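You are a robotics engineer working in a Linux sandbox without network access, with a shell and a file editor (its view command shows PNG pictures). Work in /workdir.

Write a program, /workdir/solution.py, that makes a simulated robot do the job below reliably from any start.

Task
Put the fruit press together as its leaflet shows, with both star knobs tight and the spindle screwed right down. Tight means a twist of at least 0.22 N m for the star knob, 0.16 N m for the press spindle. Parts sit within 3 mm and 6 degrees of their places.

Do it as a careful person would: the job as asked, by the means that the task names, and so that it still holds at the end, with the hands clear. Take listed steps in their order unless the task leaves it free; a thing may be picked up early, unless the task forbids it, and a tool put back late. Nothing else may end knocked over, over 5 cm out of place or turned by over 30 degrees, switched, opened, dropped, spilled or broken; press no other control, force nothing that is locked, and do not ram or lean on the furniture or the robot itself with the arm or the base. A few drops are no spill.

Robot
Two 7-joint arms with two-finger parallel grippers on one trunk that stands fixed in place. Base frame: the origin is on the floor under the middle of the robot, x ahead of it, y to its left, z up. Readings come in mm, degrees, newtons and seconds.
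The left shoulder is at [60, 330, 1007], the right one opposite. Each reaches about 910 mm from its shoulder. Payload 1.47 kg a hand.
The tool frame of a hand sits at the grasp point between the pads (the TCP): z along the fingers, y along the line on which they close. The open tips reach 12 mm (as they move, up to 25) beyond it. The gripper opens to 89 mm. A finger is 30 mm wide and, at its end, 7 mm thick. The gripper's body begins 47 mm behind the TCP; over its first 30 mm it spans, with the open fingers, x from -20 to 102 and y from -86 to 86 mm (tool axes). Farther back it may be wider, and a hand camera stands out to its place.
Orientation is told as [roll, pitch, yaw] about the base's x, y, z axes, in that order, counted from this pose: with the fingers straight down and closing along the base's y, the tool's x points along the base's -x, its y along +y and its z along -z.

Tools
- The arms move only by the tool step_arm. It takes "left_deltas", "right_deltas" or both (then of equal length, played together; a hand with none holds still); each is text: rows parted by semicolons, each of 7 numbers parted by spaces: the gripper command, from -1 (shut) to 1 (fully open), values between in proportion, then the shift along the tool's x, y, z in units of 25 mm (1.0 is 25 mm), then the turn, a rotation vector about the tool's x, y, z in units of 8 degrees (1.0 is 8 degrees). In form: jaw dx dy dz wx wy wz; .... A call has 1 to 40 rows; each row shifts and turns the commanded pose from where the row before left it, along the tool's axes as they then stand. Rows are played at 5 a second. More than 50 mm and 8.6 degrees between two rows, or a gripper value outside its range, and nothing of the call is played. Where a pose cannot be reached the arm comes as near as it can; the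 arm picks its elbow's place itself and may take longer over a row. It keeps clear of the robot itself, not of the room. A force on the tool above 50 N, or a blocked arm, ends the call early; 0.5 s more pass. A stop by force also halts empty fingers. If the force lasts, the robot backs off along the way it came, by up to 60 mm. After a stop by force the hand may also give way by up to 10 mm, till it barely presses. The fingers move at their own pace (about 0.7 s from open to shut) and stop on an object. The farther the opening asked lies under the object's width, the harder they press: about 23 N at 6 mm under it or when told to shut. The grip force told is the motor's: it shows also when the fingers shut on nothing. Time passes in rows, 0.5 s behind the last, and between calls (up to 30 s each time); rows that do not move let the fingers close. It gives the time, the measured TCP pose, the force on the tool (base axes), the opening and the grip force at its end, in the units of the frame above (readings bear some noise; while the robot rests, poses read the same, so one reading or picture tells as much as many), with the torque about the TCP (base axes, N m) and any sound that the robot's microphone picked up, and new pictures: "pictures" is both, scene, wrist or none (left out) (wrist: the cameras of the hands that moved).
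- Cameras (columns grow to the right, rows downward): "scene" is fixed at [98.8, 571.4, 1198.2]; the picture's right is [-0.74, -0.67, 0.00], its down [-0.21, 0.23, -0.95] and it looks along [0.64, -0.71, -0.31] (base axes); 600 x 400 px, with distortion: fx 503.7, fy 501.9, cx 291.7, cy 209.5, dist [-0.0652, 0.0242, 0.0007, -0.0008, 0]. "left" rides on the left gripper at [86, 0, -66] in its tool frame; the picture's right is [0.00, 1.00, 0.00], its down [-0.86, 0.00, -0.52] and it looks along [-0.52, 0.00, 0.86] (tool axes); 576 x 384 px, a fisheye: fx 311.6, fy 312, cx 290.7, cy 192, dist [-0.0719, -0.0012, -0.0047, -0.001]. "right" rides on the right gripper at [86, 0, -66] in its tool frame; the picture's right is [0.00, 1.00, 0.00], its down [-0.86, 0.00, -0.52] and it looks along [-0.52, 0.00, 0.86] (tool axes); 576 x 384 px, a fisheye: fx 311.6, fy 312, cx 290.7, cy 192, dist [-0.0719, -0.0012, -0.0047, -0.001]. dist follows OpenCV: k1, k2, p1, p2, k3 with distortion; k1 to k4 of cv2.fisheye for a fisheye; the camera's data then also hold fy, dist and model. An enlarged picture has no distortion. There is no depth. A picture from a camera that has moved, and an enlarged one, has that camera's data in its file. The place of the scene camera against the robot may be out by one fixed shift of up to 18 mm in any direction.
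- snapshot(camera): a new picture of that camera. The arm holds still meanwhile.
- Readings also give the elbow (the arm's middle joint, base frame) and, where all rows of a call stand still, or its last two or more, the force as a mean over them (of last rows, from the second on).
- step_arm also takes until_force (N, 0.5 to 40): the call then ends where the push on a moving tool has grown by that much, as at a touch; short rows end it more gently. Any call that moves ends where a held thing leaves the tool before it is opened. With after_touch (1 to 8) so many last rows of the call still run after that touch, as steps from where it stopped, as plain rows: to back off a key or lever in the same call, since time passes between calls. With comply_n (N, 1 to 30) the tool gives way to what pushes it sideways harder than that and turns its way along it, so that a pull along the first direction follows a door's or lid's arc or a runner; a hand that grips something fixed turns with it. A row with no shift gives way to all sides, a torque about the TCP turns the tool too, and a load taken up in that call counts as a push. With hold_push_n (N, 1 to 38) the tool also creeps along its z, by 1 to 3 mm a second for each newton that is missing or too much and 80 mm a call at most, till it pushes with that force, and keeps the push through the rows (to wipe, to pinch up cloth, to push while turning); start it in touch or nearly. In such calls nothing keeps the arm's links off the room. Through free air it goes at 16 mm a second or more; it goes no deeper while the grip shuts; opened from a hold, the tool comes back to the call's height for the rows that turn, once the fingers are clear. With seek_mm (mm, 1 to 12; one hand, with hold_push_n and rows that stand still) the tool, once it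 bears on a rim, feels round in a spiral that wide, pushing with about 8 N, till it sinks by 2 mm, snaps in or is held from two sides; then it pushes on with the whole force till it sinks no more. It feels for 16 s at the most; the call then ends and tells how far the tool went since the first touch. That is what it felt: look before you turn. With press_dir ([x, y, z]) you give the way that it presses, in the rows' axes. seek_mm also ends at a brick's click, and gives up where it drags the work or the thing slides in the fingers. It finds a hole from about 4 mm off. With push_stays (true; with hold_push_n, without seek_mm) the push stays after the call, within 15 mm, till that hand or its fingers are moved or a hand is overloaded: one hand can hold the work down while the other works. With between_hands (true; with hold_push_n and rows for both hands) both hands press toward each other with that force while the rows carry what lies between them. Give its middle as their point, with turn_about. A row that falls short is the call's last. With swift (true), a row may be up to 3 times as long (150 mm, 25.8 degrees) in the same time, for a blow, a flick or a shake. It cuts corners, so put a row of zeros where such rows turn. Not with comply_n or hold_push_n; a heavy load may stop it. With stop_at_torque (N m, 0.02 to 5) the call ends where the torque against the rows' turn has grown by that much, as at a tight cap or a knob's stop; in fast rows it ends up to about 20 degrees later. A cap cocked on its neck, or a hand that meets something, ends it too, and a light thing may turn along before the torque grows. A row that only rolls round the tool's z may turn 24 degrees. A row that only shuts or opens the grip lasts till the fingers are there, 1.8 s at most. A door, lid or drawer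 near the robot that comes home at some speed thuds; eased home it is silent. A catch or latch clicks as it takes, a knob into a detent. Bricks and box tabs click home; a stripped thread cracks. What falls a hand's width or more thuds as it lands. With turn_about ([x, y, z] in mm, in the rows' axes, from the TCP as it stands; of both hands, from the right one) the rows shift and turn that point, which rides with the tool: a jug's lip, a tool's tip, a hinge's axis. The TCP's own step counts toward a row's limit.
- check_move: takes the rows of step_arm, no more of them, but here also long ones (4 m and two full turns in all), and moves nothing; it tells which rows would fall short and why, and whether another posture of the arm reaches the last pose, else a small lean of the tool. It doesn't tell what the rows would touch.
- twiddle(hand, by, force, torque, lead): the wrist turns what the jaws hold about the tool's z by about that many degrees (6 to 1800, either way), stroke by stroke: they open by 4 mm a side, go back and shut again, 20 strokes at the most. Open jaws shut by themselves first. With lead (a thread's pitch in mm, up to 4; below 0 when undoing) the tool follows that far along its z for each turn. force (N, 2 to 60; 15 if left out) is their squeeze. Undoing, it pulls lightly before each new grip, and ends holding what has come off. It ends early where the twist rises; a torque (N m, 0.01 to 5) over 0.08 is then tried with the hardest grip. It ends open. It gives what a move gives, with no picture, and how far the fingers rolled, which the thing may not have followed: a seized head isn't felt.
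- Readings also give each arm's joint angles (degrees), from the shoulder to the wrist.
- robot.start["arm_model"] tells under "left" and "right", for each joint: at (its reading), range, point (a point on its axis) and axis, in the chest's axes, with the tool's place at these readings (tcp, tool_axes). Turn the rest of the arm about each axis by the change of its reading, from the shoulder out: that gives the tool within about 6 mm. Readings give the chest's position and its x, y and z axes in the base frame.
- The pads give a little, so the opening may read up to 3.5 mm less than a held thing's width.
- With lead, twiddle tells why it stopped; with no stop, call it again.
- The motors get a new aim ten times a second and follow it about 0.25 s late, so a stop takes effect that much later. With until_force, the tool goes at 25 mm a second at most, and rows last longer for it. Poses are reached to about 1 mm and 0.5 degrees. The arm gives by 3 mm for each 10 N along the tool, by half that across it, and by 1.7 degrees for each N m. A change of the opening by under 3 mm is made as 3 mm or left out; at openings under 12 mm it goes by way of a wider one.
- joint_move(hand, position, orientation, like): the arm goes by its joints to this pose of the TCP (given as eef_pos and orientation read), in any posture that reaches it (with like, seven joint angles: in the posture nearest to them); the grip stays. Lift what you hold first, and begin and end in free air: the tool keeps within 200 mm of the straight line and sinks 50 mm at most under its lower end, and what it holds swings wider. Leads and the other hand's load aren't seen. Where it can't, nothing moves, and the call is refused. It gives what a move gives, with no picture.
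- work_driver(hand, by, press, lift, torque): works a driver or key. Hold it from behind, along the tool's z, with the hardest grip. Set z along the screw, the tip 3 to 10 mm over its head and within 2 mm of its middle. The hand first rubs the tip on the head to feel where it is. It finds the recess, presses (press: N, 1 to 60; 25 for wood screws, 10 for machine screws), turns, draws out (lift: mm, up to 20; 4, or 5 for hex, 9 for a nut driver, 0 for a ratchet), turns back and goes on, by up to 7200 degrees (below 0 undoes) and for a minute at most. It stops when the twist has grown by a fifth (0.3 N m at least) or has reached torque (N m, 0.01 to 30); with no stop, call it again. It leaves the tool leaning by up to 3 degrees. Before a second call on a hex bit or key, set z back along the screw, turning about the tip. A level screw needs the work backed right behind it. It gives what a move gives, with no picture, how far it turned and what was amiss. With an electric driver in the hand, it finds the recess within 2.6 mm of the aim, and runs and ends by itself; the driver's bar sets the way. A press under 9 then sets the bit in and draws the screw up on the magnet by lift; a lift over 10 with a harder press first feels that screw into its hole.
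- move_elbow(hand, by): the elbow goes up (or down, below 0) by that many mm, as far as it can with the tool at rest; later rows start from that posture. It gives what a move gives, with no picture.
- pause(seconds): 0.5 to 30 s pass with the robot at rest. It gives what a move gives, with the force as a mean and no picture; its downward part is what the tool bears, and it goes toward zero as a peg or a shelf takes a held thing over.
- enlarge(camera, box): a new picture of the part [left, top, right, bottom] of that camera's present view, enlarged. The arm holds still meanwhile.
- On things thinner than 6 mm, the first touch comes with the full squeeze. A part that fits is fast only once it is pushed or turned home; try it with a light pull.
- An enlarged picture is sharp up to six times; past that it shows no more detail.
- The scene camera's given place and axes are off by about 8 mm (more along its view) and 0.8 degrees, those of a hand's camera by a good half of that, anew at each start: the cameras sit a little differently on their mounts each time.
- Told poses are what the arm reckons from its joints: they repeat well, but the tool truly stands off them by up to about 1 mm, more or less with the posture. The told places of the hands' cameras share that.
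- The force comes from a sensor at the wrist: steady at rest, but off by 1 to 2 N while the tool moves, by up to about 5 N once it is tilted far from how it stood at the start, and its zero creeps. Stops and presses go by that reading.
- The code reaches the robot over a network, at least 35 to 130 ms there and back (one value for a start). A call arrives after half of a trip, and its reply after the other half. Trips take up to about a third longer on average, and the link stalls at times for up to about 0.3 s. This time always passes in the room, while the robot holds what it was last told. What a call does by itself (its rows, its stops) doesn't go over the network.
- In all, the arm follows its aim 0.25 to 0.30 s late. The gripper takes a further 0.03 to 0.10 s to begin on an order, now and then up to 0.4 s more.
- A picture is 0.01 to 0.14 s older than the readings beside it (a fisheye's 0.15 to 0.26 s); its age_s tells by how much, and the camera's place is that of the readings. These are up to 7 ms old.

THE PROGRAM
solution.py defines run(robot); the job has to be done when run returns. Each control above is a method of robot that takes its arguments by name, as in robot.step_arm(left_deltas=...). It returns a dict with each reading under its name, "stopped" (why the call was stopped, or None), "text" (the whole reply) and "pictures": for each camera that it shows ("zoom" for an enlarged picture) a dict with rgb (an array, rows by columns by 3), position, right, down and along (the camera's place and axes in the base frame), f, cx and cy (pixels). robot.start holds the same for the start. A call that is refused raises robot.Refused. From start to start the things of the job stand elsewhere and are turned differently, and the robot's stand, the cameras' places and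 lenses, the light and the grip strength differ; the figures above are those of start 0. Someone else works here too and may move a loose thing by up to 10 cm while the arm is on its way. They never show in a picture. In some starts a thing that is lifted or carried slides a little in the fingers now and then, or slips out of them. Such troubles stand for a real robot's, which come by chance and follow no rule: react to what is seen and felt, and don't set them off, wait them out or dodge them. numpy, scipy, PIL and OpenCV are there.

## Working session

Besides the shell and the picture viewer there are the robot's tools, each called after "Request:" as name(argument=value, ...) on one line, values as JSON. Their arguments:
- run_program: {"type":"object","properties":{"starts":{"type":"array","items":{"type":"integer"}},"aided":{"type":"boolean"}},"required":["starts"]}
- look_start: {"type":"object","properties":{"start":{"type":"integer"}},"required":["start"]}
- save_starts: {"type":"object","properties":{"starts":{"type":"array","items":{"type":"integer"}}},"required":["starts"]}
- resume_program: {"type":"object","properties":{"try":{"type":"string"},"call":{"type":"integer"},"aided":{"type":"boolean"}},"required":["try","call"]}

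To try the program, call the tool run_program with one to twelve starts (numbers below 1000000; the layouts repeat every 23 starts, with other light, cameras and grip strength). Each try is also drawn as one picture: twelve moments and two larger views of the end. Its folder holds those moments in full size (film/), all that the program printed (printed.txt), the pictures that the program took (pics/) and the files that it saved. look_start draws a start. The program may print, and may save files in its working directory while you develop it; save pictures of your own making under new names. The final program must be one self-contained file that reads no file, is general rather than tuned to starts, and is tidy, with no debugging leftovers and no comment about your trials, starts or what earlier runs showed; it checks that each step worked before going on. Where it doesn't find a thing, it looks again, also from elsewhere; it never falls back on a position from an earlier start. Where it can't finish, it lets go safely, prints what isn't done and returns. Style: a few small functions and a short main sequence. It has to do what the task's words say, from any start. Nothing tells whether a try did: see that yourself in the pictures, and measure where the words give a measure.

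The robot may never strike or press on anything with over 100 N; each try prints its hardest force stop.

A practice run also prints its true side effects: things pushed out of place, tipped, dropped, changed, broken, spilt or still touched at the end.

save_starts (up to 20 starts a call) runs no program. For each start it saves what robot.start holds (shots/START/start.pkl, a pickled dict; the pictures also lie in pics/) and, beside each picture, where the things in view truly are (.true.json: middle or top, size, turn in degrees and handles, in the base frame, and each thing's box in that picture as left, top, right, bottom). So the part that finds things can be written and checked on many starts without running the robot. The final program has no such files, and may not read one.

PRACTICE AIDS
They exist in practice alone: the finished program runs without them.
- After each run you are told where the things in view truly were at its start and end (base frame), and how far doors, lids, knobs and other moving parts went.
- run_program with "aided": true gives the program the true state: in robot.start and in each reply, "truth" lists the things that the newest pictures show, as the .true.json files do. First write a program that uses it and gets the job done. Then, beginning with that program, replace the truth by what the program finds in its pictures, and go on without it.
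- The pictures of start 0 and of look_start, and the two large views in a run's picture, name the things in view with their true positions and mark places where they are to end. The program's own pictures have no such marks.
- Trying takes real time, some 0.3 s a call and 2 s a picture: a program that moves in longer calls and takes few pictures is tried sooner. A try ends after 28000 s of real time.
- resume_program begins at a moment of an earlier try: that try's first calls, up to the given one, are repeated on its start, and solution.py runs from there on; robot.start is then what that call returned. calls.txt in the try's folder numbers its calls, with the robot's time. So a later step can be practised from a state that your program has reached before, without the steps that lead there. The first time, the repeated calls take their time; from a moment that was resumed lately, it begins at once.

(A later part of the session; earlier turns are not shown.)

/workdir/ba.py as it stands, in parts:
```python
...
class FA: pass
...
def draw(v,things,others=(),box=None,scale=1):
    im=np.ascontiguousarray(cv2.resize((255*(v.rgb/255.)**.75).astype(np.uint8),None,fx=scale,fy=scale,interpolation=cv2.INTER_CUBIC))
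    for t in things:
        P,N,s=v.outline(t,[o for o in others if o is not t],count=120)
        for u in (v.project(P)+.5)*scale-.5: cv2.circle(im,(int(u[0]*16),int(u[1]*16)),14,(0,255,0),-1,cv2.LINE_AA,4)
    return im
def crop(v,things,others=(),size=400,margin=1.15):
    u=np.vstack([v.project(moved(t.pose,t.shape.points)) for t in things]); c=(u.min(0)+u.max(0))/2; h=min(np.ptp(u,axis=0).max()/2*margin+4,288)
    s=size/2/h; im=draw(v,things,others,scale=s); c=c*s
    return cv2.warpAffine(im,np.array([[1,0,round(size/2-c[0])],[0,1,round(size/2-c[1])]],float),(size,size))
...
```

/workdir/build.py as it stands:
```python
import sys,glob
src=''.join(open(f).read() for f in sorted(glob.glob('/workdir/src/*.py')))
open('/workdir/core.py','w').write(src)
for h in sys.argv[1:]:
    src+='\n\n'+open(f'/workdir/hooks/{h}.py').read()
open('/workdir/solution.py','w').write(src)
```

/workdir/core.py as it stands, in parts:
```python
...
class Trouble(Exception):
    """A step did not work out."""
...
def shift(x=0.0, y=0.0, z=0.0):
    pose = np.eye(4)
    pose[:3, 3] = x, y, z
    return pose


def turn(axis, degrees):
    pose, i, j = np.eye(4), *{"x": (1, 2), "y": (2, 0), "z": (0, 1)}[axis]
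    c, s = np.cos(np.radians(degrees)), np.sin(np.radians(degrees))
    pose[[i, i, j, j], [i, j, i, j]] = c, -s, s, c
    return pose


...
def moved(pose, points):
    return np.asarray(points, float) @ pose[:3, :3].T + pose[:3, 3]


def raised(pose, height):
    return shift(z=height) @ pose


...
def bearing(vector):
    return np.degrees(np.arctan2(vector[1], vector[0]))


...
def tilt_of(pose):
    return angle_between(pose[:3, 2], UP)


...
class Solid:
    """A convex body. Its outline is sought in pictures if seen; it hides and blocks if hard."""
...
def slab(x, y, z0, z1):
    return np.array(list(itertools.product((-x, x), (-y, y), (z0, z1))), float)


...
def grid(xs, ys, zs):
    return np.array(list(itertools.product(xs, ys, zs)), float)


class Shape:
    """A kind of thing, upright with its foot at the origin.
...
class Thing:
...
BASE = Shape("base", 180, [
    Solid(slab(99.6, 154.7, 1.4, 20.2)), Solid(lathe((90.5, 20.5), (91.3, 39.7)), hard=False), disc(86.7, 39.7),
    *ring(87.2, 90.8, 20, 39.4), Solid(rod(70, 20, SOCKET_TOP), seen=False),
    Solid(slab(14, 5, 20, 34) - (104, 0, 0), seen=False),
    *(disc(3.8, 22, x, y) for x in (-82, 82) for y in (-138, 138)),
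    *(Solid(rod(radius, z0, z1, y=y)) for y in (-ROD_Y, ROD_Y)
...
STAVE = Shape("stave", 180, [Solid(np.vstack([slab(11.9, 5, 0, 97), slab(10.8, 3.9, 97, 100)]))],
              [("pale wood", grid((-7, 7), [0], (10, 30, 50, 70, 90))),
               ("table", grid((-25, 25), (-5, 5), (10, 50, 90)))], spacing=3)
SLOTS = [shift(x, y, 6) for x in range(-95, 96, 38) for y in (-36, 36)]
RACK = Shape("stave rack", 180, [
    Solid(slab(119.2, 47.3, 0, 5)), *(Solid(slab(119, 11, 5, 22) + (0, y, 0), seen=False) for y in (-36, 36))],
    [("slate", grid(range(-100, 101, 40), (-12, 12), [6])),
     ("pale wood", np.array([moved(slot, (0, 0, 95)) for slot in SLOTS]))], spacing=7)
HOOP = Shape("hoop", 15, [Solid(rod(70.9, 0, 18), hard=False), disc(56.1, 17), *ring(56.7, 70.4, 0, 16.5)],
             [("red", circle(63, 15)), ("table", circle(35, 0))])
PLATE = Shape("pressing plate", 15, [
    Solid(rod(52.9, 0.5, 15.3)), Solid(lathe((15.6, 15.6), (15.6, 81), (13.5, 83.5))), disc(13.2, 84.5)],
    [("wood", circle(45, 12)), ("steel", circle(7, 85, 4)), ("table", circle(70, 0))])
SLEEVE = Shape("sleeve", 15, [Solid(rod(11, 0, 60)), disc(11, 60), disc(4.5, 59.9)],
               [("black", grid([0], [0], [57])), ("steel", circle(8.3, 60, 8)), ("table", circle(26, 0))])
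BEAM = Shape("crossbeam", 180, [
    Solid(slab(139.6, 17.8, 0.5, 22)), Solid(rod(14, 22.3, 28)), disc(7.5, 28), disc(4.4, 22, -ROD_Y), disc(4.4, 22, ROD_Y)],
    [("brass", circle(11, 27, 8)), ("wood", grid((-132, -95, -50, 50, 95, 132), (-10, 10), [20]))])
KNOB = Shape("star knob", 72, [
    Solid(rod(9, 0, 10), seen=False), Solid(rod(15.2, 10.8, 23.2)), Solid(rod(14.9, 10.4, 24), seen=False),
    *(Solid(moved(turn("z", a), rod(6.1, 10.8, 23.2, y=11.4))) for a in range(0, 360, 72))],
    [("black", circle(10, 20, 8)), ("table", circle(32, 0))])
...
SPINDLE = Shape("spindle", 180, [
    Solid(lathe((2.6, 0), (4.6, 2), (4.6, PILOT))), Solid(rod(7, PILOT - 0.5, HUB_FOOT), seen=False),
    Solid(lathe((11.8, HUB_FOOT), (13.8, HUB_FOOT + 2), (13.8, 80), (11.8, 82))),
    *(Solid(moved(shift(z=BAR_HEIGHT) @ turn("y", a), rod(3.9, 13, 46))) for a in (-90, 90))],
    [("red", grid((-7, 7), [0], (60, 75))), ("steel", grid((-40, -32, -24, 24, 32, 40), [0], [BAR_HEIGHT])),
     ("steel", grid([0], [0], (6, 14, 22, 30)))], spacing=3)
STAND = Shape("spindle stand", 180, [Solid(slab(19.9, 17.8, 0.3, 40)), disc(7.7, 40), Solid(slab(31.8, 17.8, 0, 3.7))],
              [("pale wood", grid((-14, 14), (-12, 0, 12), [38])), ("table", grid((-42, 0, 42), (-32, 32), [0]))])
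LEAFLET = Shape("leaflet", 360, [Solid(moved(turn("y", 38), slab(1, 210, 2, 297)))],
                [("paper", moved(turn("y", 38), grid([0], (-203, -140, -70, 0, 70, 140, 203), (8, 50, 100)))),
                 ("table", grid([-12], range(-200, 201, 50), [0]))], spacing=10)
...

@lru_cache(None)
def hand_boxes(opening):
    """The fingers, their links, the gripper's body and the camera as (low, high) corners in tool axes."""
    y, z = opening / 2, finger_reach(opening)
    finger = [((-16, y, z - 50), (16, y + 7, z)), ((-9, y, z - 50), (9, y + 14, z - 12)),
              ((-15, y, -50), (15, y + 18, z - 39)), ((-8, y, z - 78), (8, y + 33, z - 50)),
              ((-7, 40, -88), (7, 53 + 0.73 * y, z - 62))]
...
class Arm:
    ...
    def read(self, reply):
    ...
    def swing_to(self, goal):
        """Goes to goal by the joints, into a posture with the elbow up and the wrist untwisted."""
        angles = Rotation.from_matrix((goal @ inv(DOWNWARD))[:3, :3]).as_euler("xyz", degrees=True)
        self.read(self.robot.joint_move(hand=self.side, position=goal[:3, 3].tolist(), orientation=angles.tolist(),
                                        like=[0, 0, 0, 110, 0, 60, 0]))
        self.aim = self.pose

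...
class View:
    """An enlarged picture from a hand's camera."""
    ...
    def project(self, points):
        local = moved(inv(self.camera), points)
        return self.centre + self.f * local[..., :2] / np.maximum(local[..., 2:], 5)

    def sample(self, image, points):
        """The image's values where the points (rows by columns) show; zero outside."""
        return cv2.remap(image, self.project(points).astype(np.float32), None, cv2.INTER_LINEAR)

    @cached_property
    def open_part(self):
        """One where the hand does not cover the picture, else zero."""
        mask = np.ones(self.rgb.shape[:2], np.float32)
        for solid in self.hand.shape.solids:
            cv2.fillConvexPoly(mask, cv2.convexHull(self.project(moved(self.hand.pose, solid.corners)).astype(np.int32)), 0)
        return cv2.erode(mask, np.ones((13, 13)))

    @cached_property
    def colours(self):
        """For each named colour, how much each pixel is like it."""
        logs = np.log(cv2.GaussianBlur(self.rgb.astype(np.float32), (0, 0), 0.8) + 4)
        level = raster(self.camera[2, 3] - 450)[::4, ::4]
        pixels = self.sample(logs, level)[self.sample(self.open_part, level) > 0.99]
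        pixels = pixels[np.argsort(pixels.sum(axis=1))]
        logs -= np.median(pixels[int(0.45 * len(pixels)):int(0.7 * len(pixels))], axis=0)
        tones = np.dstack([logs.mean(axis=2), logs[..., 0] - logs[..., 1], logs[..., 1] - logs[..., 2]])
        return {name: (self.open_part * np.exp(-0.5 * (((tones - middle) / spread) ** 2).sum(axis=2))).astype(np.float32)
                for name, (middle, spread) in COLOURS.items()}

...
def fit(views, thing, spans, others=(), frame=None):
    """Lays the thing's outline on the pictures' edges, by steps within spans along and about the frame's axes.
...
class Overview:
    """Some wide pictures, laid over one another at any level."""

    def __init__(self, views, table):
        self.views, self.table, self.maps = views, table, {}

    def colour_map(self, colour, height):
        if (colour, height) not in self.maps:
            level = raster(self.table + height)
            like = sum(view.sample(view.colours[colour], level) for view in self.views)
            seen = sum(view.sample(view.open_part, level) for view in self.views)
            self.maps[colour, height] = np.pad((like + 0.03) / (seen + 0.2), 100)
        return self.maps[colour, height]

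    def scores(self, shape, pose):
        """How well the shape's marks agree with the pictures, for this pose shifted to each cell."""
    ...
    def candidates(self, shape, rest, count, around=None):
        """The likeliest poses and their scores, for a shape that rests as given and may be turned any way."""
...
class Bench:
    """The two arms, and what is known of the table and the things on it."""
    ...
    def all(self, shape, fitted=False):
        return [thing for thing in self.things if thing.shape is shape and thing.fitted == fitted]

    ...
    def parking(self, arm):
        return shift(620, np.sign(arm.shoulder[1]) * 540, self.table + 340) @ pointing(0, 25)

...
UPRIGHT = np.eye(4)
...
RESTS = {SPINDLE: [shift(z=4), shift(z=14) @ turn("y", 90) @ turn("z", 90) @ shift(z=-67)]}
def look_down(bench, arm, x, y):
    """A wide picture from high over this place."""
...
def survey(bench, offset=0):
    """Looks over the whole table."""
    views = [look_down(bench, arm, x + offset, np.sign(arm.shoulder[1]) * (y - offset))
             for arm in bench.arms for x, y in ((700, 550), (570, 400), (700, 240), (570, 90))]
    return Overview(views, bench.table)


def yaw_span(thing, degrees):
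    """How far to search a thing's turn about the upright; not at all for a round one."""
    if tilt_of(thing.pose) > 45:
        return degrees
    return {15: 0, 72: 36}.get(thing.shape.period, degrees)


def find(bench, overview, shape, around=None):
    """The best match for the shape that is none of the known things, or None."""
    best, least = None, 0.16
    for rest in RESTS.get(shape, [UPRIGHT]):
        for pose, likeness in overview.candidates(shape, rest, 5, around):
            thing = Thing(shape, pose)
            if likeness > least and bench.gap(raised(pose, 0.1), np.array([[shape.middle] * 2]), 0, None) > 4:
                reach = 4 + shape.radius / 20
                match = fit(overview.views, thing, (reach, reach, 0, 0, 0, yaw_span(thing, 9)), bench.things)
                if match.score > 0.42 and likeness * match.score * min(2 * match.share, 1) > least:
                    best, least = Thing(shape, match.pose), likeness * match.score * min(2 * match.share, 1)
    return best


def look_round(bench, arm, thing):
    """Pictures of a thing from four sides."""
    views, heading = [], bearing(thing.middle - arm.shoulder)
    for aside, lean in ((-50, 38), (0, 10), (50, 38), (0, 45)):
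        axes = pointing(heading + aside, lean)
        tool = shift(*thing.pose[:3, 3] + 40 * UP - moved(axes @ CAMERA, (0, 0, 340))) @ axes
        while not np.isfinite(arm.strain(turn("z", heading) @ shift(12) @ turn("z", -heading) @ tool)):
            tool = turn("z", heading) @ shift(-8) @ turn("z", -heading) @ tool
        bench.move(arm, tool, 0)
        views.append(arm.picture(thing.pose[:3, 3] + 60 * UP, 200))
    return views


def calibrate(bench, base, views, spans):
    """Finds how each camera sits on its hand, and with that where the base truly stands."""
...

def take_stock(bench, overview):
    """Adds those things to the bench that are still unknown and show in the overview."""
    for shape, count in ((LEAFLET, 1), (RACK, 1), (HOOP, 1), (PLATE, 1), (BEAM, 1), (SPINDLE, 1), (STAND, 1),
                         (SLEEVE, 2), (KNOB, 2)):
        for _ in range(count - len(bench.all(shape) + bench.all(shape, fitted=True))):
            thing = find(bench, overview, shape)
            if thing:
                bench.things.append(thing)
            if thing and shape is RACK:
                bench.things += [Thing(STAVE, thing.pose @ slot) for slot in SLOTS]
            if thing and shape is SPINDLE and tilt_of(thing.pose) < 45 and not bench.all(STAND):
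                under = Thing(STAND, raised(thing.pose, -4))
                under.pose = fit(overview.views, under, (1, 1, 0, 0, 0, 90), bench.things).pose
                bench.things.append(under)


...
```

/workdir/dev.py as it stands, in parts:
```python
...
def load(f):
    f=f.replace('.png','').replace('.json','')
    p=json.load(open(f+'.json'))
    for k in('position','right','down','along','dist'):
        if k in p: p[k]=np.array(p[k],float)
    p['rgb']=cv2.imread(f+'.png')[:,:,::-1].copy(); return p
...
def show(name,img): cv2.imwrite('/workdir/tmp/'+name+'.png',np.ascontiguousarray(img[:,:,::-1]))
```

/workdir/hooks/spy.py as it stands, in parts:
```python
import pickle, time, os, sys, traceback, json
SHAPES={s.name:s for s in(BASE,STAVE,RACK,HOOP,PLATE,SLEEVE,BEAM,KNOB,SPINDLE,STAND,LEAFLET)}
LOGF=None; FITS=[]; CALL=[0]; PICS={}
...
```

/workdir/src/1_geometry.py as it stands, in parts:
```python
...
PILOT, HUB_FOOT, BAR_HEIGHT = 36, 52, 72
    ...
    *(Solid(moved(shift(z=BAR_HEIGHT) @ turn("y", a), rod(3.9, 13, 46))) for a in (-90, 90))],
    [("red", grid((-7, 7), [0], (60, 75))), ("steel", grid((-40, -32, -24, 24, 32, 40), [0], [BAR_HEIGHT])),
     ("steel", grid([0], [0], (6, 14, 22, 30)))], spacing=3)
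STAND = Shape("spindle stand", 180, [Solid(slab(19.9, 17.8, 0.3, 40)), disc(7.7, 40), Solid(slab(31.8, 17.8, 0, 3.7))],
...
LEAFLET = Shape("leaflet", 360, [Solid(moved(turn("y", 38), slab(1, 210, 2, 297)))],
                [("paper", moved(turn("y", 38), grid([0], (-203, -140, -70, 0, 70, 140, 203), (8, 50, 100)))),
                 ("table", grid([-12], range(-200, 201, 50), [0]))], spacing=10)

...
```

```bash
cd /workdir && cat > rv.py <<'E'
"""replay views of a run"""
from ba import *
import json,glob
SHAPES={s.name:s for s in globals().values() if isinstance(s,Shape)} if False else {s.name:s for s in list(globals().values()) if isinstance(s,Shape)}
def things_of(d):
    out=[]
    for n,p,f in d: t=Thing(SHAPES[n],p); t.fitted=f; out.append(t)
    return out
def view_of(run,rec,mount=None):
    call,side,tool,width,m=rec; p=dev.load(f'{run}/pics/{call:03d}_zoom'); a=FA(); a.side=side; a.pose=tool; a.width=width; a.mount=m if mount is None else mount
    v=View(p,a); v.call=call; return v
def fits(run): return pickle.load(open(run+'/fits.pkl','rb'))
def survey_of(run):
    W=pickle.load(open(run+'/world.pkl','rb')); F=fits(run)
    return W,[view_of(run,r,W['arms'][r[1]]['mount']) for r in F[0]['views']]
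class R: pass
def bench_of(W,things=True):
    r=R(); r.start=pickle.load(open('shots/0/start.pkl','rb')); b=Bench(r); b.table=W['table']
    if things: b.things=things_of(W['things'])
    return b
def show_fits(run,calls,name='f',size=400,cols=4):
    ims=[]
    for f in fits(run):
        if len(f['views'])==1 and f['views'][0][0] in calls:
            v=view_of(run,f['views'][0]); im=cv2.resize(draw(v,[Thing(SHAPES[f['shape']],f['after'])],things_of(f['others'])),(size,size),interpolation=cv2.INTER_AREA)
            cv2.putText(im,'%d %s %.2f'%(v.call,f['shape'],f['score']),(4,16),0,.55,(255,255,0),1); ims.append(im)
    grid_show(name,ims,cols)
def grid_show(name,ims,cols=4):
    cols=min(cols,len(ims)); ims=ims+[np.zeros_like(ims[0])]*(-len(ims)%cols)
    dev.show(name,np.vstack([np.hstack(ims[i:i+cols]) for i in range(0,len(ims),cols)]))
E
cat > t9.py <<'E'
from rv import *
W,sv=survey_of('runs/011_start0'); o=Overview(sv,W['table']); T=[t for t in things_of(W['things']) if t.shape is not SPINDLE]
for rest in RESTS[SPINDLE]:
    for p,l in o.candidates(SPINDLE,rest,5):
        m=fit(sv,Thing(SPINDLE,p),(7,7,0,0,0,9),T); print(p[:3,3],bearing(p[:,0]),l,m.score,m.share)
t=Thing(SPINDLE,shift(652.5,-470.5,744)@turn('z',102))
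print(o.scores(SPINDLE,turn('z',102)@shift(z=4))[85,108], fit(sv,t,(7,7,0,0,0,9),T)[1:3])
grid_show('f',[crop(v,[t],T,300,1.3) for v in sv[:4]])
E
python t9.py
```

```text
Traceback (most recent call last):
  File "/workdir/t9.py", line 2, in <module>
    W,sv=survey_of('runs/011_start0'); o=Overview(sv,W['table']); T=[t for t in things_of(W['things']) if t.shape is not SPINDLE]
         ~~~~~~~~~^^^^^^^^^^^^^^^^^^^
  File "/workdir/rv.py", line 15, in survey_of
    return W,[view_of(run,r,W['arms'][r[1]]['mount']) for r in F[0]['views']]
              ~~~~~~~^^^^^^^^^^^^^^^^^^^^^^^^^^^^^^^^
  File "/workdir/rv.py", line 10, in view_of
    call,side,tool,width,m=rec; p=dev.load(f'{run}/pics/{call:03d}_zoom'); a=FA(); a.side=side; a.pose=tool; a.width=width; a.mount=m if mount is None else mount
                                  ~~~~~~~~^^^^^^^^^^^^^^^^^^^^^^^^^^^^^^^
  File "/workdir/dev.py", line 5, in load
    p=json.load(open(f+'.json'))
                ~~~~^^^^^^^^^^^
FileNotFoundError: [Errno 2] No such file or directory: 'runs/011_start0/pics/004_zoom.json'
```

View /workdir/tmp/f.png

```text
The path /workdir/tmp/f.png does not exist. Please provide a valid path.
```

```bash
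cd /workdir && ls runs/011_start0/pics runs/011_start0; head -8 runs/011_start0/calls.txt; du -sh runs; df -h /workdir | tail -1
```

```text
runs/011_start0:
calls.txt
film
film.png
fits.pkl
log.txt
pics
printed.txt
solution.py
world.pkl

runs/011_start0/pics:
000_left.json
000_left.png
000_right.json
000_right.png
000_scene.json
000_scene.png
005_zoom.json
005_zoom.png
007_zoom.json
007_zoom.png
010_zoom.json
010_zoom.png
012_zoom.json
012_zoom.png
016_zoom.json
016_zoom.png
018_zoom.json
018_zoom.png
021_zoom.json
021_zoom.png
023_zoom.json
023_zoom.png
026_zoom.json
026_zoom.png
028_zoom.json
028_zoom.png
031_zoom.json
031_zoom.png
033_zoom.json
033_zoom.png
037_zoom.json
037_zoom.png
040_zoom.json
040_zoom.png
042_zoom.json
042_zoom.png
044_zoom.json
044_zoom.png
1 3.0 s joint_move
2 6.1 s joint_move
3 7.6 s step_arm
4 7.7 s enlarge
5 9.9 s step_arm
6 10.0 s enlarge
7 12.1 s step_arm
8 12.2 s enlarge
323M	runs
/dev/vda        252G  1.8G   80G   3% /
```

```bash
cd /workdir && python - <<'E'
s=open('rv.py').read()
s=s.replace("p=dev.load(f'{run}/pics/{call:03d}_zoom')","p=dev.load(picmap(run)[call])")
s=s.replace("def view_of(","""@lru_cache(None)
def picmap(run):
    calls=[int(l.split()[0]) for l in open(run+'/calls.txt') if 'enlarge' in l]
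    files=sorted(glob.glob(run+'/pics/*_zoom.png'),key=lambda f:int(f.split('/')[-1].split('_')[0]))
    return dict(zip(calls[::-1],files[::-1]))
def view_of(""")
open('rv.py','w').write(s)
E
python t9.py
```

```text
[867.5  -75.   744.23] 31.173750561121423 0.44549224 0.3390884704500097 0.9333333333333333
[ 860.   -122.5   744.23] 145.47750261856666 0.43855622 0.2568701051576846 1.0
[860.   -97.5  744.23] 41.5650007481619 0.43562606 0.36126951256061607 1.0
[ 850.   -287.5   744.23] 72.73875130928333 0.42657214 0.30113583616837447 1.0
[ 850.   -315.    744.23] 72.73875130928333 0.41384465 0.3323964561344654 1.0
[857.65 -52.78 754.23] 31.34625542417373 0.51568824 0.26755001498138214 0.3368421052631579
[ 846.4  -374.35  754.23] 152.34750112224285 0.4830346 0.30629586790321706 0.38144329896907214
[868.54 -22.43 754.23] 20.95500523713333 0.44654876 0.30886683121834635 0.47474747474747475
[ 846.4  -354.35  754.23] 152.34750112224285 0.44408163 0.25542174022585096 0.5104166666666666
[ 941.89 -103.91  754.23] -93.34874682031193 0.43844187 0.5285937704617316 0.4020618556701031
0.2028783 (0.7712289981070095, 1.0)
```

View /workdir/tmp/f.png

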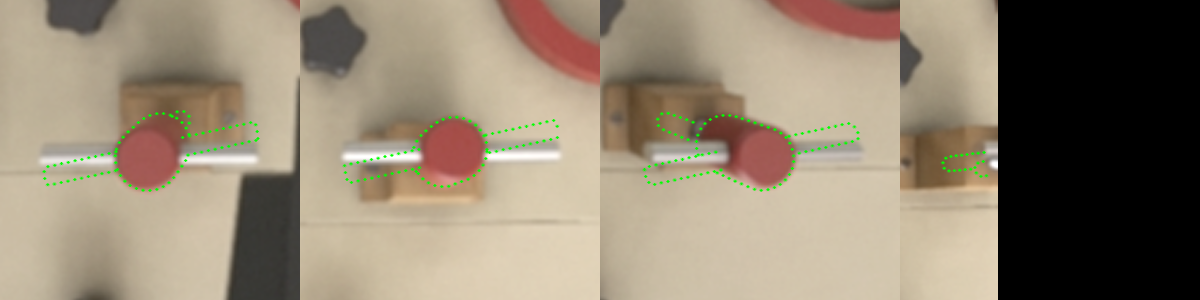

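```bash
cd /workdir && python - <<'E'
p='src/3_vision.py'; s=open(p).read()
a=s.index("    @cached_property\n    def open_part"); b=s.index("    @cached_property\n    def colours")
s=s[:a]+'''    def uncovered(self, things):
        """One where neither the hand nor any of the things covers the picture, else zero."""
        mask = np.ones(self.rgb.shape[:2], np.float32)
        for thing in [self.hand, *things]:
            for solid in thing.shape.solids:
                outline = cv2.convexHull(self.project(moved(thing.pose, solid.corners)).astype(np.int32))
                cv2.polylines(cv2.fillConvexPoly(mask, outline, 0), [outline], True, 0, 13 if thing is self.hand else 3)
        return mask

'''+s[b:]
s=s.replace("self.sample(self.open_part, level) > 0.99]","self.sample(self.uncovered([]), level) > 0.99]")
s=s.replace("(self.open_part * np.exp(-0.5 * (((tones - middle) / spread) ** 2).sum(axis=2))).astype(np.float32)","np.exp(-0.5 * (((tones - middle) / spread) ** 2).sum(axis=2)).astype(np.float32)")
s=s.replace('''    """Some wide pictures, laid over one another at any level."""

    def __init__(self, views, table):
        self.views, self.table, self.maps = views, table, {}
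''','''    """Some wide pictures, laid over one another at any level, with the known things left out."""

    def __init__(self, views, table, things):
        self.masks, self.table, self.maps = {view: view.uncovered(things) for view in views}, table, {}
''')
s=s.replace('''            like = sum(view.sample(view.colours[colour], level) for view in self.views)
            seen = sum(view.sample(view.open_part, level) for view in self.views)
''','''            like, seen, _ = sum(view.sample(np.dstack([view.colours[colour] * mask, mask, mask]), level)
                                for view, mask in self.masks.items()).transpose(2, 0, 1)
''')
open(p,'w').write(s)

p='src/1_geometry.py'; s=open(p).read()
a=s.index('RACK = Shape('); b=s.index('HOOP = Shape(')
s=s[:a]+'''RACK = Shape("stave rack", 180, [
    Solid(slab(119.2, 47.3, 0, 5)), *(Solid(slab(119, 11, 5, 22) + (0, y, 0), seen=False) for y in (-36, 36))], spacing=7)
FULL_RACK = Shape("stave rack", 180, RACK.solids + [Solid(moved(slot, STAVE.solids[0].corners)) for slot in SLOTS],
                  [("slate", grid(range(-100, 101, 40), (-12, 12), [6])),
                   ("pale wood", np.array([moved(slot, (0, 0, 95)) for slot in SLOTS]))], spacing=20)
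'''+s[b:]
open(p,'w').write(s)

p='src/5_find.py'; s=open(p).read()
s=s.replace('''    views = [look_down(bench, arm, x + offset, np.sign(arm.shoulder[1]) * (y - offset))
             for arm in bench.arms for x, y in ((700, 550), (570, 400), (700, 240), (570, 90))]
    return Overview(views, bench.table)
''','''    return [look_down(bench, arm, x + offset, np.sign(arm.shoulder[1]) * (y - offset))
            for arm in bench.arms for x, y in ((700, 550), (570, 400), (700, 240), (570, 90))]
''')
a=s.index('def find('); b=s.index('def look_round')
s=s[:a]+'''def find(bench, views, shape, around=None):
    """The best match for the shape that is none of the known things, or None."""
    overview, reach = Overview(views, bench.table, bench.things), 4 + shape.radius / 20
    best, least = None, 0.16
    for rest in RESTS.get(shape, [UPRIGHT]):
        for pose, likeness in overview.candidates(shape, rest, 4, around):
            if likeness > least:
                thing = Thing(shape, pose)
                match = fit(views, thing, (reach, reach, 0, 0, 0, yaw_span(thing, 9)), bench.things)
                quality = likeness * match.score * min(2 * match.share, 1)
                if match.score > 0.45 and quality > least:
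                    best, least = Thing(shape, match.pose), quality
    return best


'''+s[b:]
a=s.index('def take_stock(')
s=s[:a]+'''def take_stock(bench, views):
    """Adds those things to the bench that are still unknown and show in the views."""
    for shape, count in ((LEAFLET, 1), (RACK, 1), (HOOP, 1), (PLATE, 1), (BEAM, 1), (SPINDLE, 1), (STAND, 1),
                         (SLEEVE, 2), (KNOB, 2)):
        for _ in range(count - sum(thing.shape is shape for thing in bench.things)):
            thing = find(bench, views, FULL_RACK if shape is RACK else shape)
            if not thing:
                break
            bench.things.append(Thing(shape, thing.pose))
            if shape is RACK:
                bench.things += [Thing(STAVE, thing.pose @ slot) for slot in SLOTS]
            if shape is SPINDLE and tilt_of(thing.pose) < 45 and not bench.all(STAND):
                under = fit(views, Thing(STAND, raised(thing.pose, -4)), (1, 1, 0, 0, 0, 90), bench.things)
                bench.things.append(Thing(STAND, under.pose))


def get_bearings(bench):
    """Finds the base, calibrates the cameras on it, and finds everything else."""
    for arm in bench.arms:
        arm.swing_to(bench.parking(arm))
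    views = survey(bench)
    base = find(bench, views, BASE) or find(bench, survey(bench, 50), BASE)
    if not base:
        raise Trouble("the base is not found")
    bench.things.append(base)
    close_views = [view for arm in bench.arms[::-1] for view in look_round(bench, arm, base)]
    calibrate(bench, base, close_views, (14, 14, 14, 1.2, 1.2, 1.5))
    take_stock(bench, views)
    calibrate(bench, base, close_views, (3, 3, 3, 0.6, 0.6, 0.6))
'''
open(p,'w').write(s)
s=open('hooks/spy.py').read()
s=s.replace("(BASE,STAVE,RACK,HOOP","(BASE,STAVE,RACK,HOOP")
open('hooks/spy.py','w').write(s)
s=open('rv.py').read()
s=s.replace("SHAPES={s.name:s for s in globals().values() if isinstance(s,Shape)} if False else {s.name:s for s in list(globals().values()) if isinstance(s,Shape)}","SHAPES={s.name:s for s in list(globals().values()) if isinstance(s,Shape) and s is not FULL_RACK}")
open('rv.py','w').write(s)
E
cat > t9.py <<'E'
from rv import *
import core,sys
_f=core.fit
def f(views,thing,spans,others=(),frame=None):
    m=_f(views,thing,spans,others,frame); L.append('%s(%.0f %.0f) l%.2f e%.2f s%.1f'%(thing.shape.name[-5:],*m.pose[:2,3],LK.get(id(thing.pose),0),m.score,m.share)); return m
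core.fit=f
_c=Overview.candidates; LK={}
def c(*a):
    r=_c(*a); LK.update({id(p):l for p,l in r}); return r
Overview.candidates=c
def inventory(bench):
    return ' '.join('%s(%.0f,%.0f|%.0f%s)'%(t.shape.name[-5:],*t.pose[:2,3],bearing(t.pose[:,0]),'L'*int(tilt_of(t.pose)>45)) for t in bench.things if t.shape is not STAVE)
for run in sys.argv[1:]:
    L=[];t=time.time()
    W,sv=survey_of(run); b=bench_of(W); b.things=b.all(BASE); take_stock(b,sv); print(run,inventory(b),'%.0fs'%(time.time()-t)); print('    ',' | '.join(L))
E
python build.py spy survey; python t9.py runs/011_start*
```

```text
runs/011_start0 base(726,-200|0) aflet(856,-198|-3)  rack(671,105|90) hoop(766,-576|0) plate(857,111|9) sbeam(540,-157|87) indle(653,-470|90) stand(653,-470|88) leeve(702,294|0) leeve(614,-167|0)  knob(715,-422|40)  knob(546,-424|8) 9s
     aflet(622 -478) l0.56 e0.15 s0.5 | aflet(856 -198) l0.55 e0.68 s0.5 | aflet(603 -516) l0.55 e0.14 s0.4 | aflet(584 -496) l0.55 e0.11 s0.4 |  rack(671 105) l0.83 e0.69 s1.0 |  rack(670 143) l0.71 e0.54 s1.0 |  rack(670 66) l0.71 e0.57 s1.0 |  rack(671 29) l0.60 e0.52 s1.0 | hoop(766 -576) l0.87 e0.96 s1.0 | plate(857 111) l0.72 e0.82 s1.0 | sbeam(540 -157) l0.78 e0.81 s1.0 | indle(644 -488) l0.41 e0.30 s1.0 | indle(910 -404) l0.34 e0.39 s0.8 | indle(653 -470) l0.33 e0.79 s1.0 | indle(974 -384) l0.31 e0.13 s0.5 | indle(991 -419) l0.33 e0.16 s0.5 | indle(1030 -387) l0.32 e0.18 s0.5 | indle(941 -412) l0.32 e0.13 s0.5 | indle(569 -516) l0.31 e0.38 s1.0 | stand(653 -470) l0.00 e0.75 s0.8 | leeve(702 294) l0.77 e0.77 s1.0 | leeve(614 -167) l0.63 e0.81 s1.0 | leeve(614 -167) l0.63 e0.81 s1.0 | leeve(475 -365) l0.51 e0.15 s1.0 |  knob(715 -422) l0.71 e0.90 s1.0 |  knob(546 -424) l0.62 e0.88 s1.0
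runs/011_start2 base(725,-101|0) aflet(945,-109|7)  rack(671,204|90) hoop(786,-358|0) plate(884,251|0) sbeam(545,-55|83) indle(719,-560|166L) stand(652,-370|90) leeve(523,121|0) leeve(562,244|0)  knob(541,-271|-24)  knob(548,-412|-5) 9s
     aflet(945 -109) l0.83 e0.79 s0.4 | aflet(946 -121) l0.79 e0.67 s0.4 | aflet(942 -90) l0.79 e0.62 s0.3 | aflet(954 -185) l0.79 e0.54 s0.4 |  rack(671 204) l0.81 e0.70 s1.0 |  rack(671 166) l0.72 e0.55 s1.0 |  rack(670 242) l0.68 e0.56 s1.0 |  rack(671 128) l0.61 e0.48 s0.9 | hoop(786 -358) l0.92 e0.96 s1.0 | plate(884 251) l0.77 e0.77 s1.0 | sbeam(545 -55) l0.73 e0.82 s0.9 | indle(471 478) l0.40 e0.35 s0.7 | indle(718 -483) l0.34 e0.26 s1.0 | indle(452 -459) l0.34 e0.34 s0.9 | indle(478 449) l0.33 e0.29 s0.8 | indle(719 -560) l0.80 e0.84 s1.0 | stand(652 -370) l0.83 e0.92 s1.0 | leeve(523 121) l0.80 e0.78 s1.0 | leeve(562 244) l0.74 e0.68 s1.0 | leeve(562 244) l0.74 e0.68 s1.0 | leeve(481 -350) l0.54 e0.14 s1.0 | leeve(480 427) l0.50 e0.25 s1.0 | leeve(471 488) l0.50 e0.31 s1.0 |  knob(541 -271) l0.64 e0.87 s1.0 |  knob(548 -412) l0.61 e0.90 s1.0 |  knob(548 -412) l0.61 e0.90 s1.0
runs/011_start7 base(725,-150|-0) aflet(952,-227|1)  rack(670,154|90) hoop(798,-435|0) plate(907,159|9) sbeam(540,-145|99) indle(647,-532|-62L) stand(652,-420|90) leeve(572,203|0) leeve(552,87|0)  knob(582,-351|39)  knob(523,-345|-4) 10s
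     aflet(952 -227) l0.85 e0.78 s0.4 | aflet(952 -250) l0.81 e0.60 s0.4 | aflet(951 -216) l0.80 e0.66 s0.4 | aflet(950 -169) l0.79 e0.54 s0.4 |  rack(670 154) l0.84 e0.81 s1.0 |  rack(670 116) l0.73 e0.65 s1.0 |  rack(670 192) l0.72 e0.63 s1.0 | hoop(798 -435) l0.91 e0.97 s1.0 | plate(907 159) l0.78 e0.82 s1.0 | sbeam(540 -145) l0.77 e0.84 s1.0 | indle(458 -481) l0.38 e0.30 s0.6 | indle(453 -459) l0.36 e0.31 s0.7 | indle(573 -543) l0.34 e0.20 s1.0 | indle(451 -497) l0.34 e0.19 s0.9 | indle(647 -532) l0.80 e0.85 s1.0 | stand(652 -420) l0.82 e0.94 s1.0 | leeve(572 203) l0.75 e0.88 s1.0 | leeve(552 87) l0.65 e0.90 s1.0 |  knob(582 -351) l0.64 e0.89 s1.0 |  knob(523 -345) l0.61 e0.87 s1.0 |  knob(523 -345) l0.61 e0.87 s1.0
runs/011_start8 base(725,-52|0) aflet(957,-16|-9)  rack(671,253|90) hoop(782,-359|0) plate(838,310|9) sbeam(564,-28|86) indle(606,-358|-42L) stand(650,-321|91) leeve(526,144|0) leeve(507,-91|0)  knob(531,-208|50)  knob(603,-261|13) 12s
     aflet(957 -16) l0.77 e0.65 s0.3 | aflet(958 -28) l0.76 e0.55 s0.3 | aflet(960 -2) l0.74 e0.59 s0.3 | aflet(948 -81) l0.73 e0.39 s0.4 |  rack(671 253) l0.85 e0.72 s1.0 |  rack(671 215) l0.74 e0.57 s1.0 |  rack(671 291) l0.71 e0.53 s1.0 |  rack(671 215) l0.64 e0.57 s1.0 | hoop(782 -359) l0.86 e0.92 s1.0 | plate(838 310) l0.78 e0.74 s1.0 | sbeam(564 -28) l0.77 e0.63 s0.9 | indle(451 -463) l0.42 e0.29 s0.6 | indle(444 468) l0.38 e0.27 s0.7 | indle(583 -386) l0.38 e0.27 s1.0 | indle(979 -230) l0.36 e0.31 s1.0 | indle(606 -358) l0.80 e0.78 s1.0 | stand(650 -321) l0.82 e0.81 s1.0 | leeve(526 144) l0.78 e0.65 s1.0 | leeve(507 -91) l0.69 e0.72 s1.0 | leeve(485 352) l0.54 e0.12 s1.0 | leeve(507 -91) l0.69 e0.72 s1.0 | leeve(485 352) l0.54 e0.12 s1.0 | leeve(481 331) l0.51 e0.17 s1.0 |  knob(603 -261) l0.70 e0.73 s1.0 |  knob(531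 -208) l0.67 e0.80 s1.0 |  knob(603 -261) l0.70 e0.73 s1.0
```

```bash
cd /workdir && python - <<'E'
p='src/1_geometry.py'; s=open(p).read()
s=s.replace('''    [("red", grid((-7, 7), [0], (60, 75))), ("steel", grid((-40, -32, -24, 24, 32, 40), [0], [BAR_HEIGHT])),
     ("steel", grid([0], [0], (6, 14, 22, 30)))], spacing=3)''','''    [("red", grid((-7, 7), [0], (68, 78))),
     ("steel", np.vstack([grid((-40, -32, -24, 24, 32, 40), [0], [BAR_HEIGHT]), grid([0], [0], (10, 25))]))], spacing=3)''')
s=s.replace('''                [("paper", moved(turn("y", 38), grid([0], (-203, -140, -70, 0, 70, 140, 203), (8, 50, 100)))),
                 ("table", grid([-12], range(-200, 201, 50), [0]))], spacing=10)''','''                [("paper", moved(turn("y", 38), grid([0], range(-200, 201, 50), [8]))),
                 ("paper", moved(turn("y", 38), grid([0], (-203, 203), (10, 40, 70, 100)))),
                 ("table", np.vstack([grid([-12], range(-200, 201, 100), [0]), grid((0, 20), (-250, 250), [0])]))], spacing=10)''')
open(p,'w').write(s)
E
python build.py spy survey; python t9.py runs/011_start* | cut -c1-700; sed -n 1,200p runs/008_start2/solution.py | grep -n "knob\|twist\|stroke\|turn_about" | head -30
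```

```text
runs/011_start0 base(726,-200|0) aflet(856,-198|-3)  rack(671,105|90) hoop(766,-576|0) plate(857,111|9) sbeam(540,-157|87) indle(653,-470|90) stand(653,-470|88) leeve(702,294|0) leeve(614,-167|0)  knob(715,-422|40)  knob(546,-424|8) 12s
     aflet(856 -198) l0.67 e0.70 s0.5 | aflet(855 -198) l0.61 e0.69 s0.5 | aflet(856 -198) l0.57 e0.69 s0.5 | aflet(854 -223) l0.55 e0.51 s0.5 |  rack(671 105) l0.83 e0.69 s1.0 |  rack(670 143) l0.71 e0.54 s1.0 |  rack(670 66) l0.71 e0.57 s1.0 |  rack(671 29) l0.60 e0.52 s1.0 | hoop(766 -576) l0.87 e0.96 s1.0 | plate(857 111) l0.72 e0.82 s1.0 | sbeam(540 -157) l0.78 e0.81 s1.0 | indle(653 -470) l0.69 e0.78 s1.0 | stand(653 -470) l0.72 e0.75 s0.8 | leeve(702 294) l0.77 e0.77 s1.0 | leeve(614 -167) l0.63 e0.81 s1.0 | leeve(614 -167) l0.63 e0.81 s1.0 | leeve(475 -365) l0.51 e0.15 s1.0 |  knob(715 -422) l0.71 e0.90 s1.0 |  knob(546 -424) l0.62 e0.88 s1.0
runs/011_start2 base(725,-101|0) aflet(945,-109|7)  rack(671,204|90) hoop(786,-358|0) plate(884,251|0) sbeam(545,-55|83) indle(719,-560|166L) stand(652,-370|90) leeve(523,121|0) leeve(562,244|0)  knob(541,-271|-24)  knob(548,-412|-5) 12s
     aflet(945 -109) l0.87 e0.79 s0.4 | aflet(945 -109) l0.73 e0.79 s0.4 | aflet(945 -109) l0.71 e0.79 s0.4 | aflet(942 -90) l0.69 e0.61 s0.3 |  rack(671 204) l0.81 e0.70 s1.0 |  rack(671 166) l0.72 e0.55 s1.0 |  rack(670 242) l0.68 e0.56 s1.0 |  rack(671 128) l0.61 e0.48 s0.9 | hoop(786 -358) l0.92 e0.96 s1.0 | plate(884 251) l0.77 e0.77 s1.0 | sbeam(545 -55) l0.73 e0.82 s0.9 | indle(718 -482) l0.32 e0.26 s1.0 | indle(462 464) l0.32 e0.23 s0.6 | indle(450 -460) l0.30 e0.32 s0.9 | indle(471 478) l0.29 e0.35 s0.7 | indle(719 -560) l0.78 e0.84 s1.0 | stand(652 -370) l0.83 e0.92 s1.0 | leeve(523 121) l0.80 e0.78 s1.0 | leeve(562 244) l0.74 e0.68 s1.0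 | leeve(562 244) l0.74 e0.68 s1.0 | leeve(48
runs/011_start7 base(725,-150|-0) aflet(952,-227|1)  rack(670,154|90) hoop(798,-435|0) plate(907,159|9) sbeam(540,-145|99) indle(647,-533|-62L) stand(652,-420|90) leeve(572,203|0) leeve(552,87|0)  knob(582,-351|39)  knob(523,-345|-4) 14s
     aflet(952 -227) l0.89 e0.78 s0.4 | aflet(952 -227) l0.80 e0.78 s0.4 | aflet(952 -235) l0.76 e0.77 s0.4 | aflet(952 -252) l0.73 e0.59 s0.4 |  rack(670 154) l0.84 e0.81 s1.0 |  rack(670 116) l0.73 e0.65 s1.0 |  rack(670 192) l0.72 e0.63 s1.0 | hoop(798 -435) l0.91 e0.97 s1.0 | plate(907 159) l0.78 e0.82 s1.0 | sbeam(540 -145) l0.77 e0.84 s1.0 | indle(598 -538) l0.39 e0.28 s1.0 | indle(609 -522) l0.36 e0.32 s1.0 | indle(450 -468) l0.30 e0.35 s0.6 | indle(989 -427) l0.29 e0.33 s0.9 | indle(647 -533) l0.77 e0.84 s1.0 | stand(652 -420) l0.82 e0.94 s1.0 | leeve(572 203) l0.75 e0.88 s1.0 | leeve(552 87) l0.65 e0.90 s1.0 |  knob(582 -351) l0.64 e0.89 s1.0 |  knob(523 -345) l0.61 e0.87 s1.0 |  kn
runs/011_start8 base(725,-52|0) aflet(957,-16|-9)  rack(671,253|90) hoop(782,-359|0) plate(838,310|9) sbeam(564,-28|86) indle(606,-358|-42L) stand(650,-321|91) leeve(526,144|0) leeve(507,-91|0)  knob(531,-208|50)  knob(603,-261|13) 11s
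     aflet(957 -16) l0.79 e0.65 s0.3 | aflet(959 -5) l0.72 e0.61 s0.3 | aflet(952 -52) l0.67 e0.40 s0.3 | aflet(955 -15) l0.66 e0.65 s0.3 |  rack(671 253) l0.85 e0.72 s1.0 |  rack(671 215) l0.74 e0.57 s1.0 |  rack(671 291) l0.71 e0.53 s1.0 |  rack(671 215) l0.64 e0.57 s1.0 | hoop(782 -359) l0.86 e0.92 s1.0 | plate(838 310) l0.78 e0.74 s1.0 | sbeam(564 -28) l0.77 e0.63 s0.9 | indle(461 -458) l0.32 e0.22 s0.6 | indle(445 468) l0.32 e0.29 s0.7 | indle(583 -425) l0.30 e0.23 s1.0 | indle(443 -462) l0.30 e0.26 s0.5 | indle(606 -358) l0.76 e0.78 s1.0 | stand(650 -321) l0.82 e0.81 s1.0 | leeve(526 144) l0.78 e0.65 s1.0 | leeve(507 -91) l0.69 e0.72 s1.0 | leeve(485 352) l0.54 e0.12 s1.0 | leeve(507 -
```

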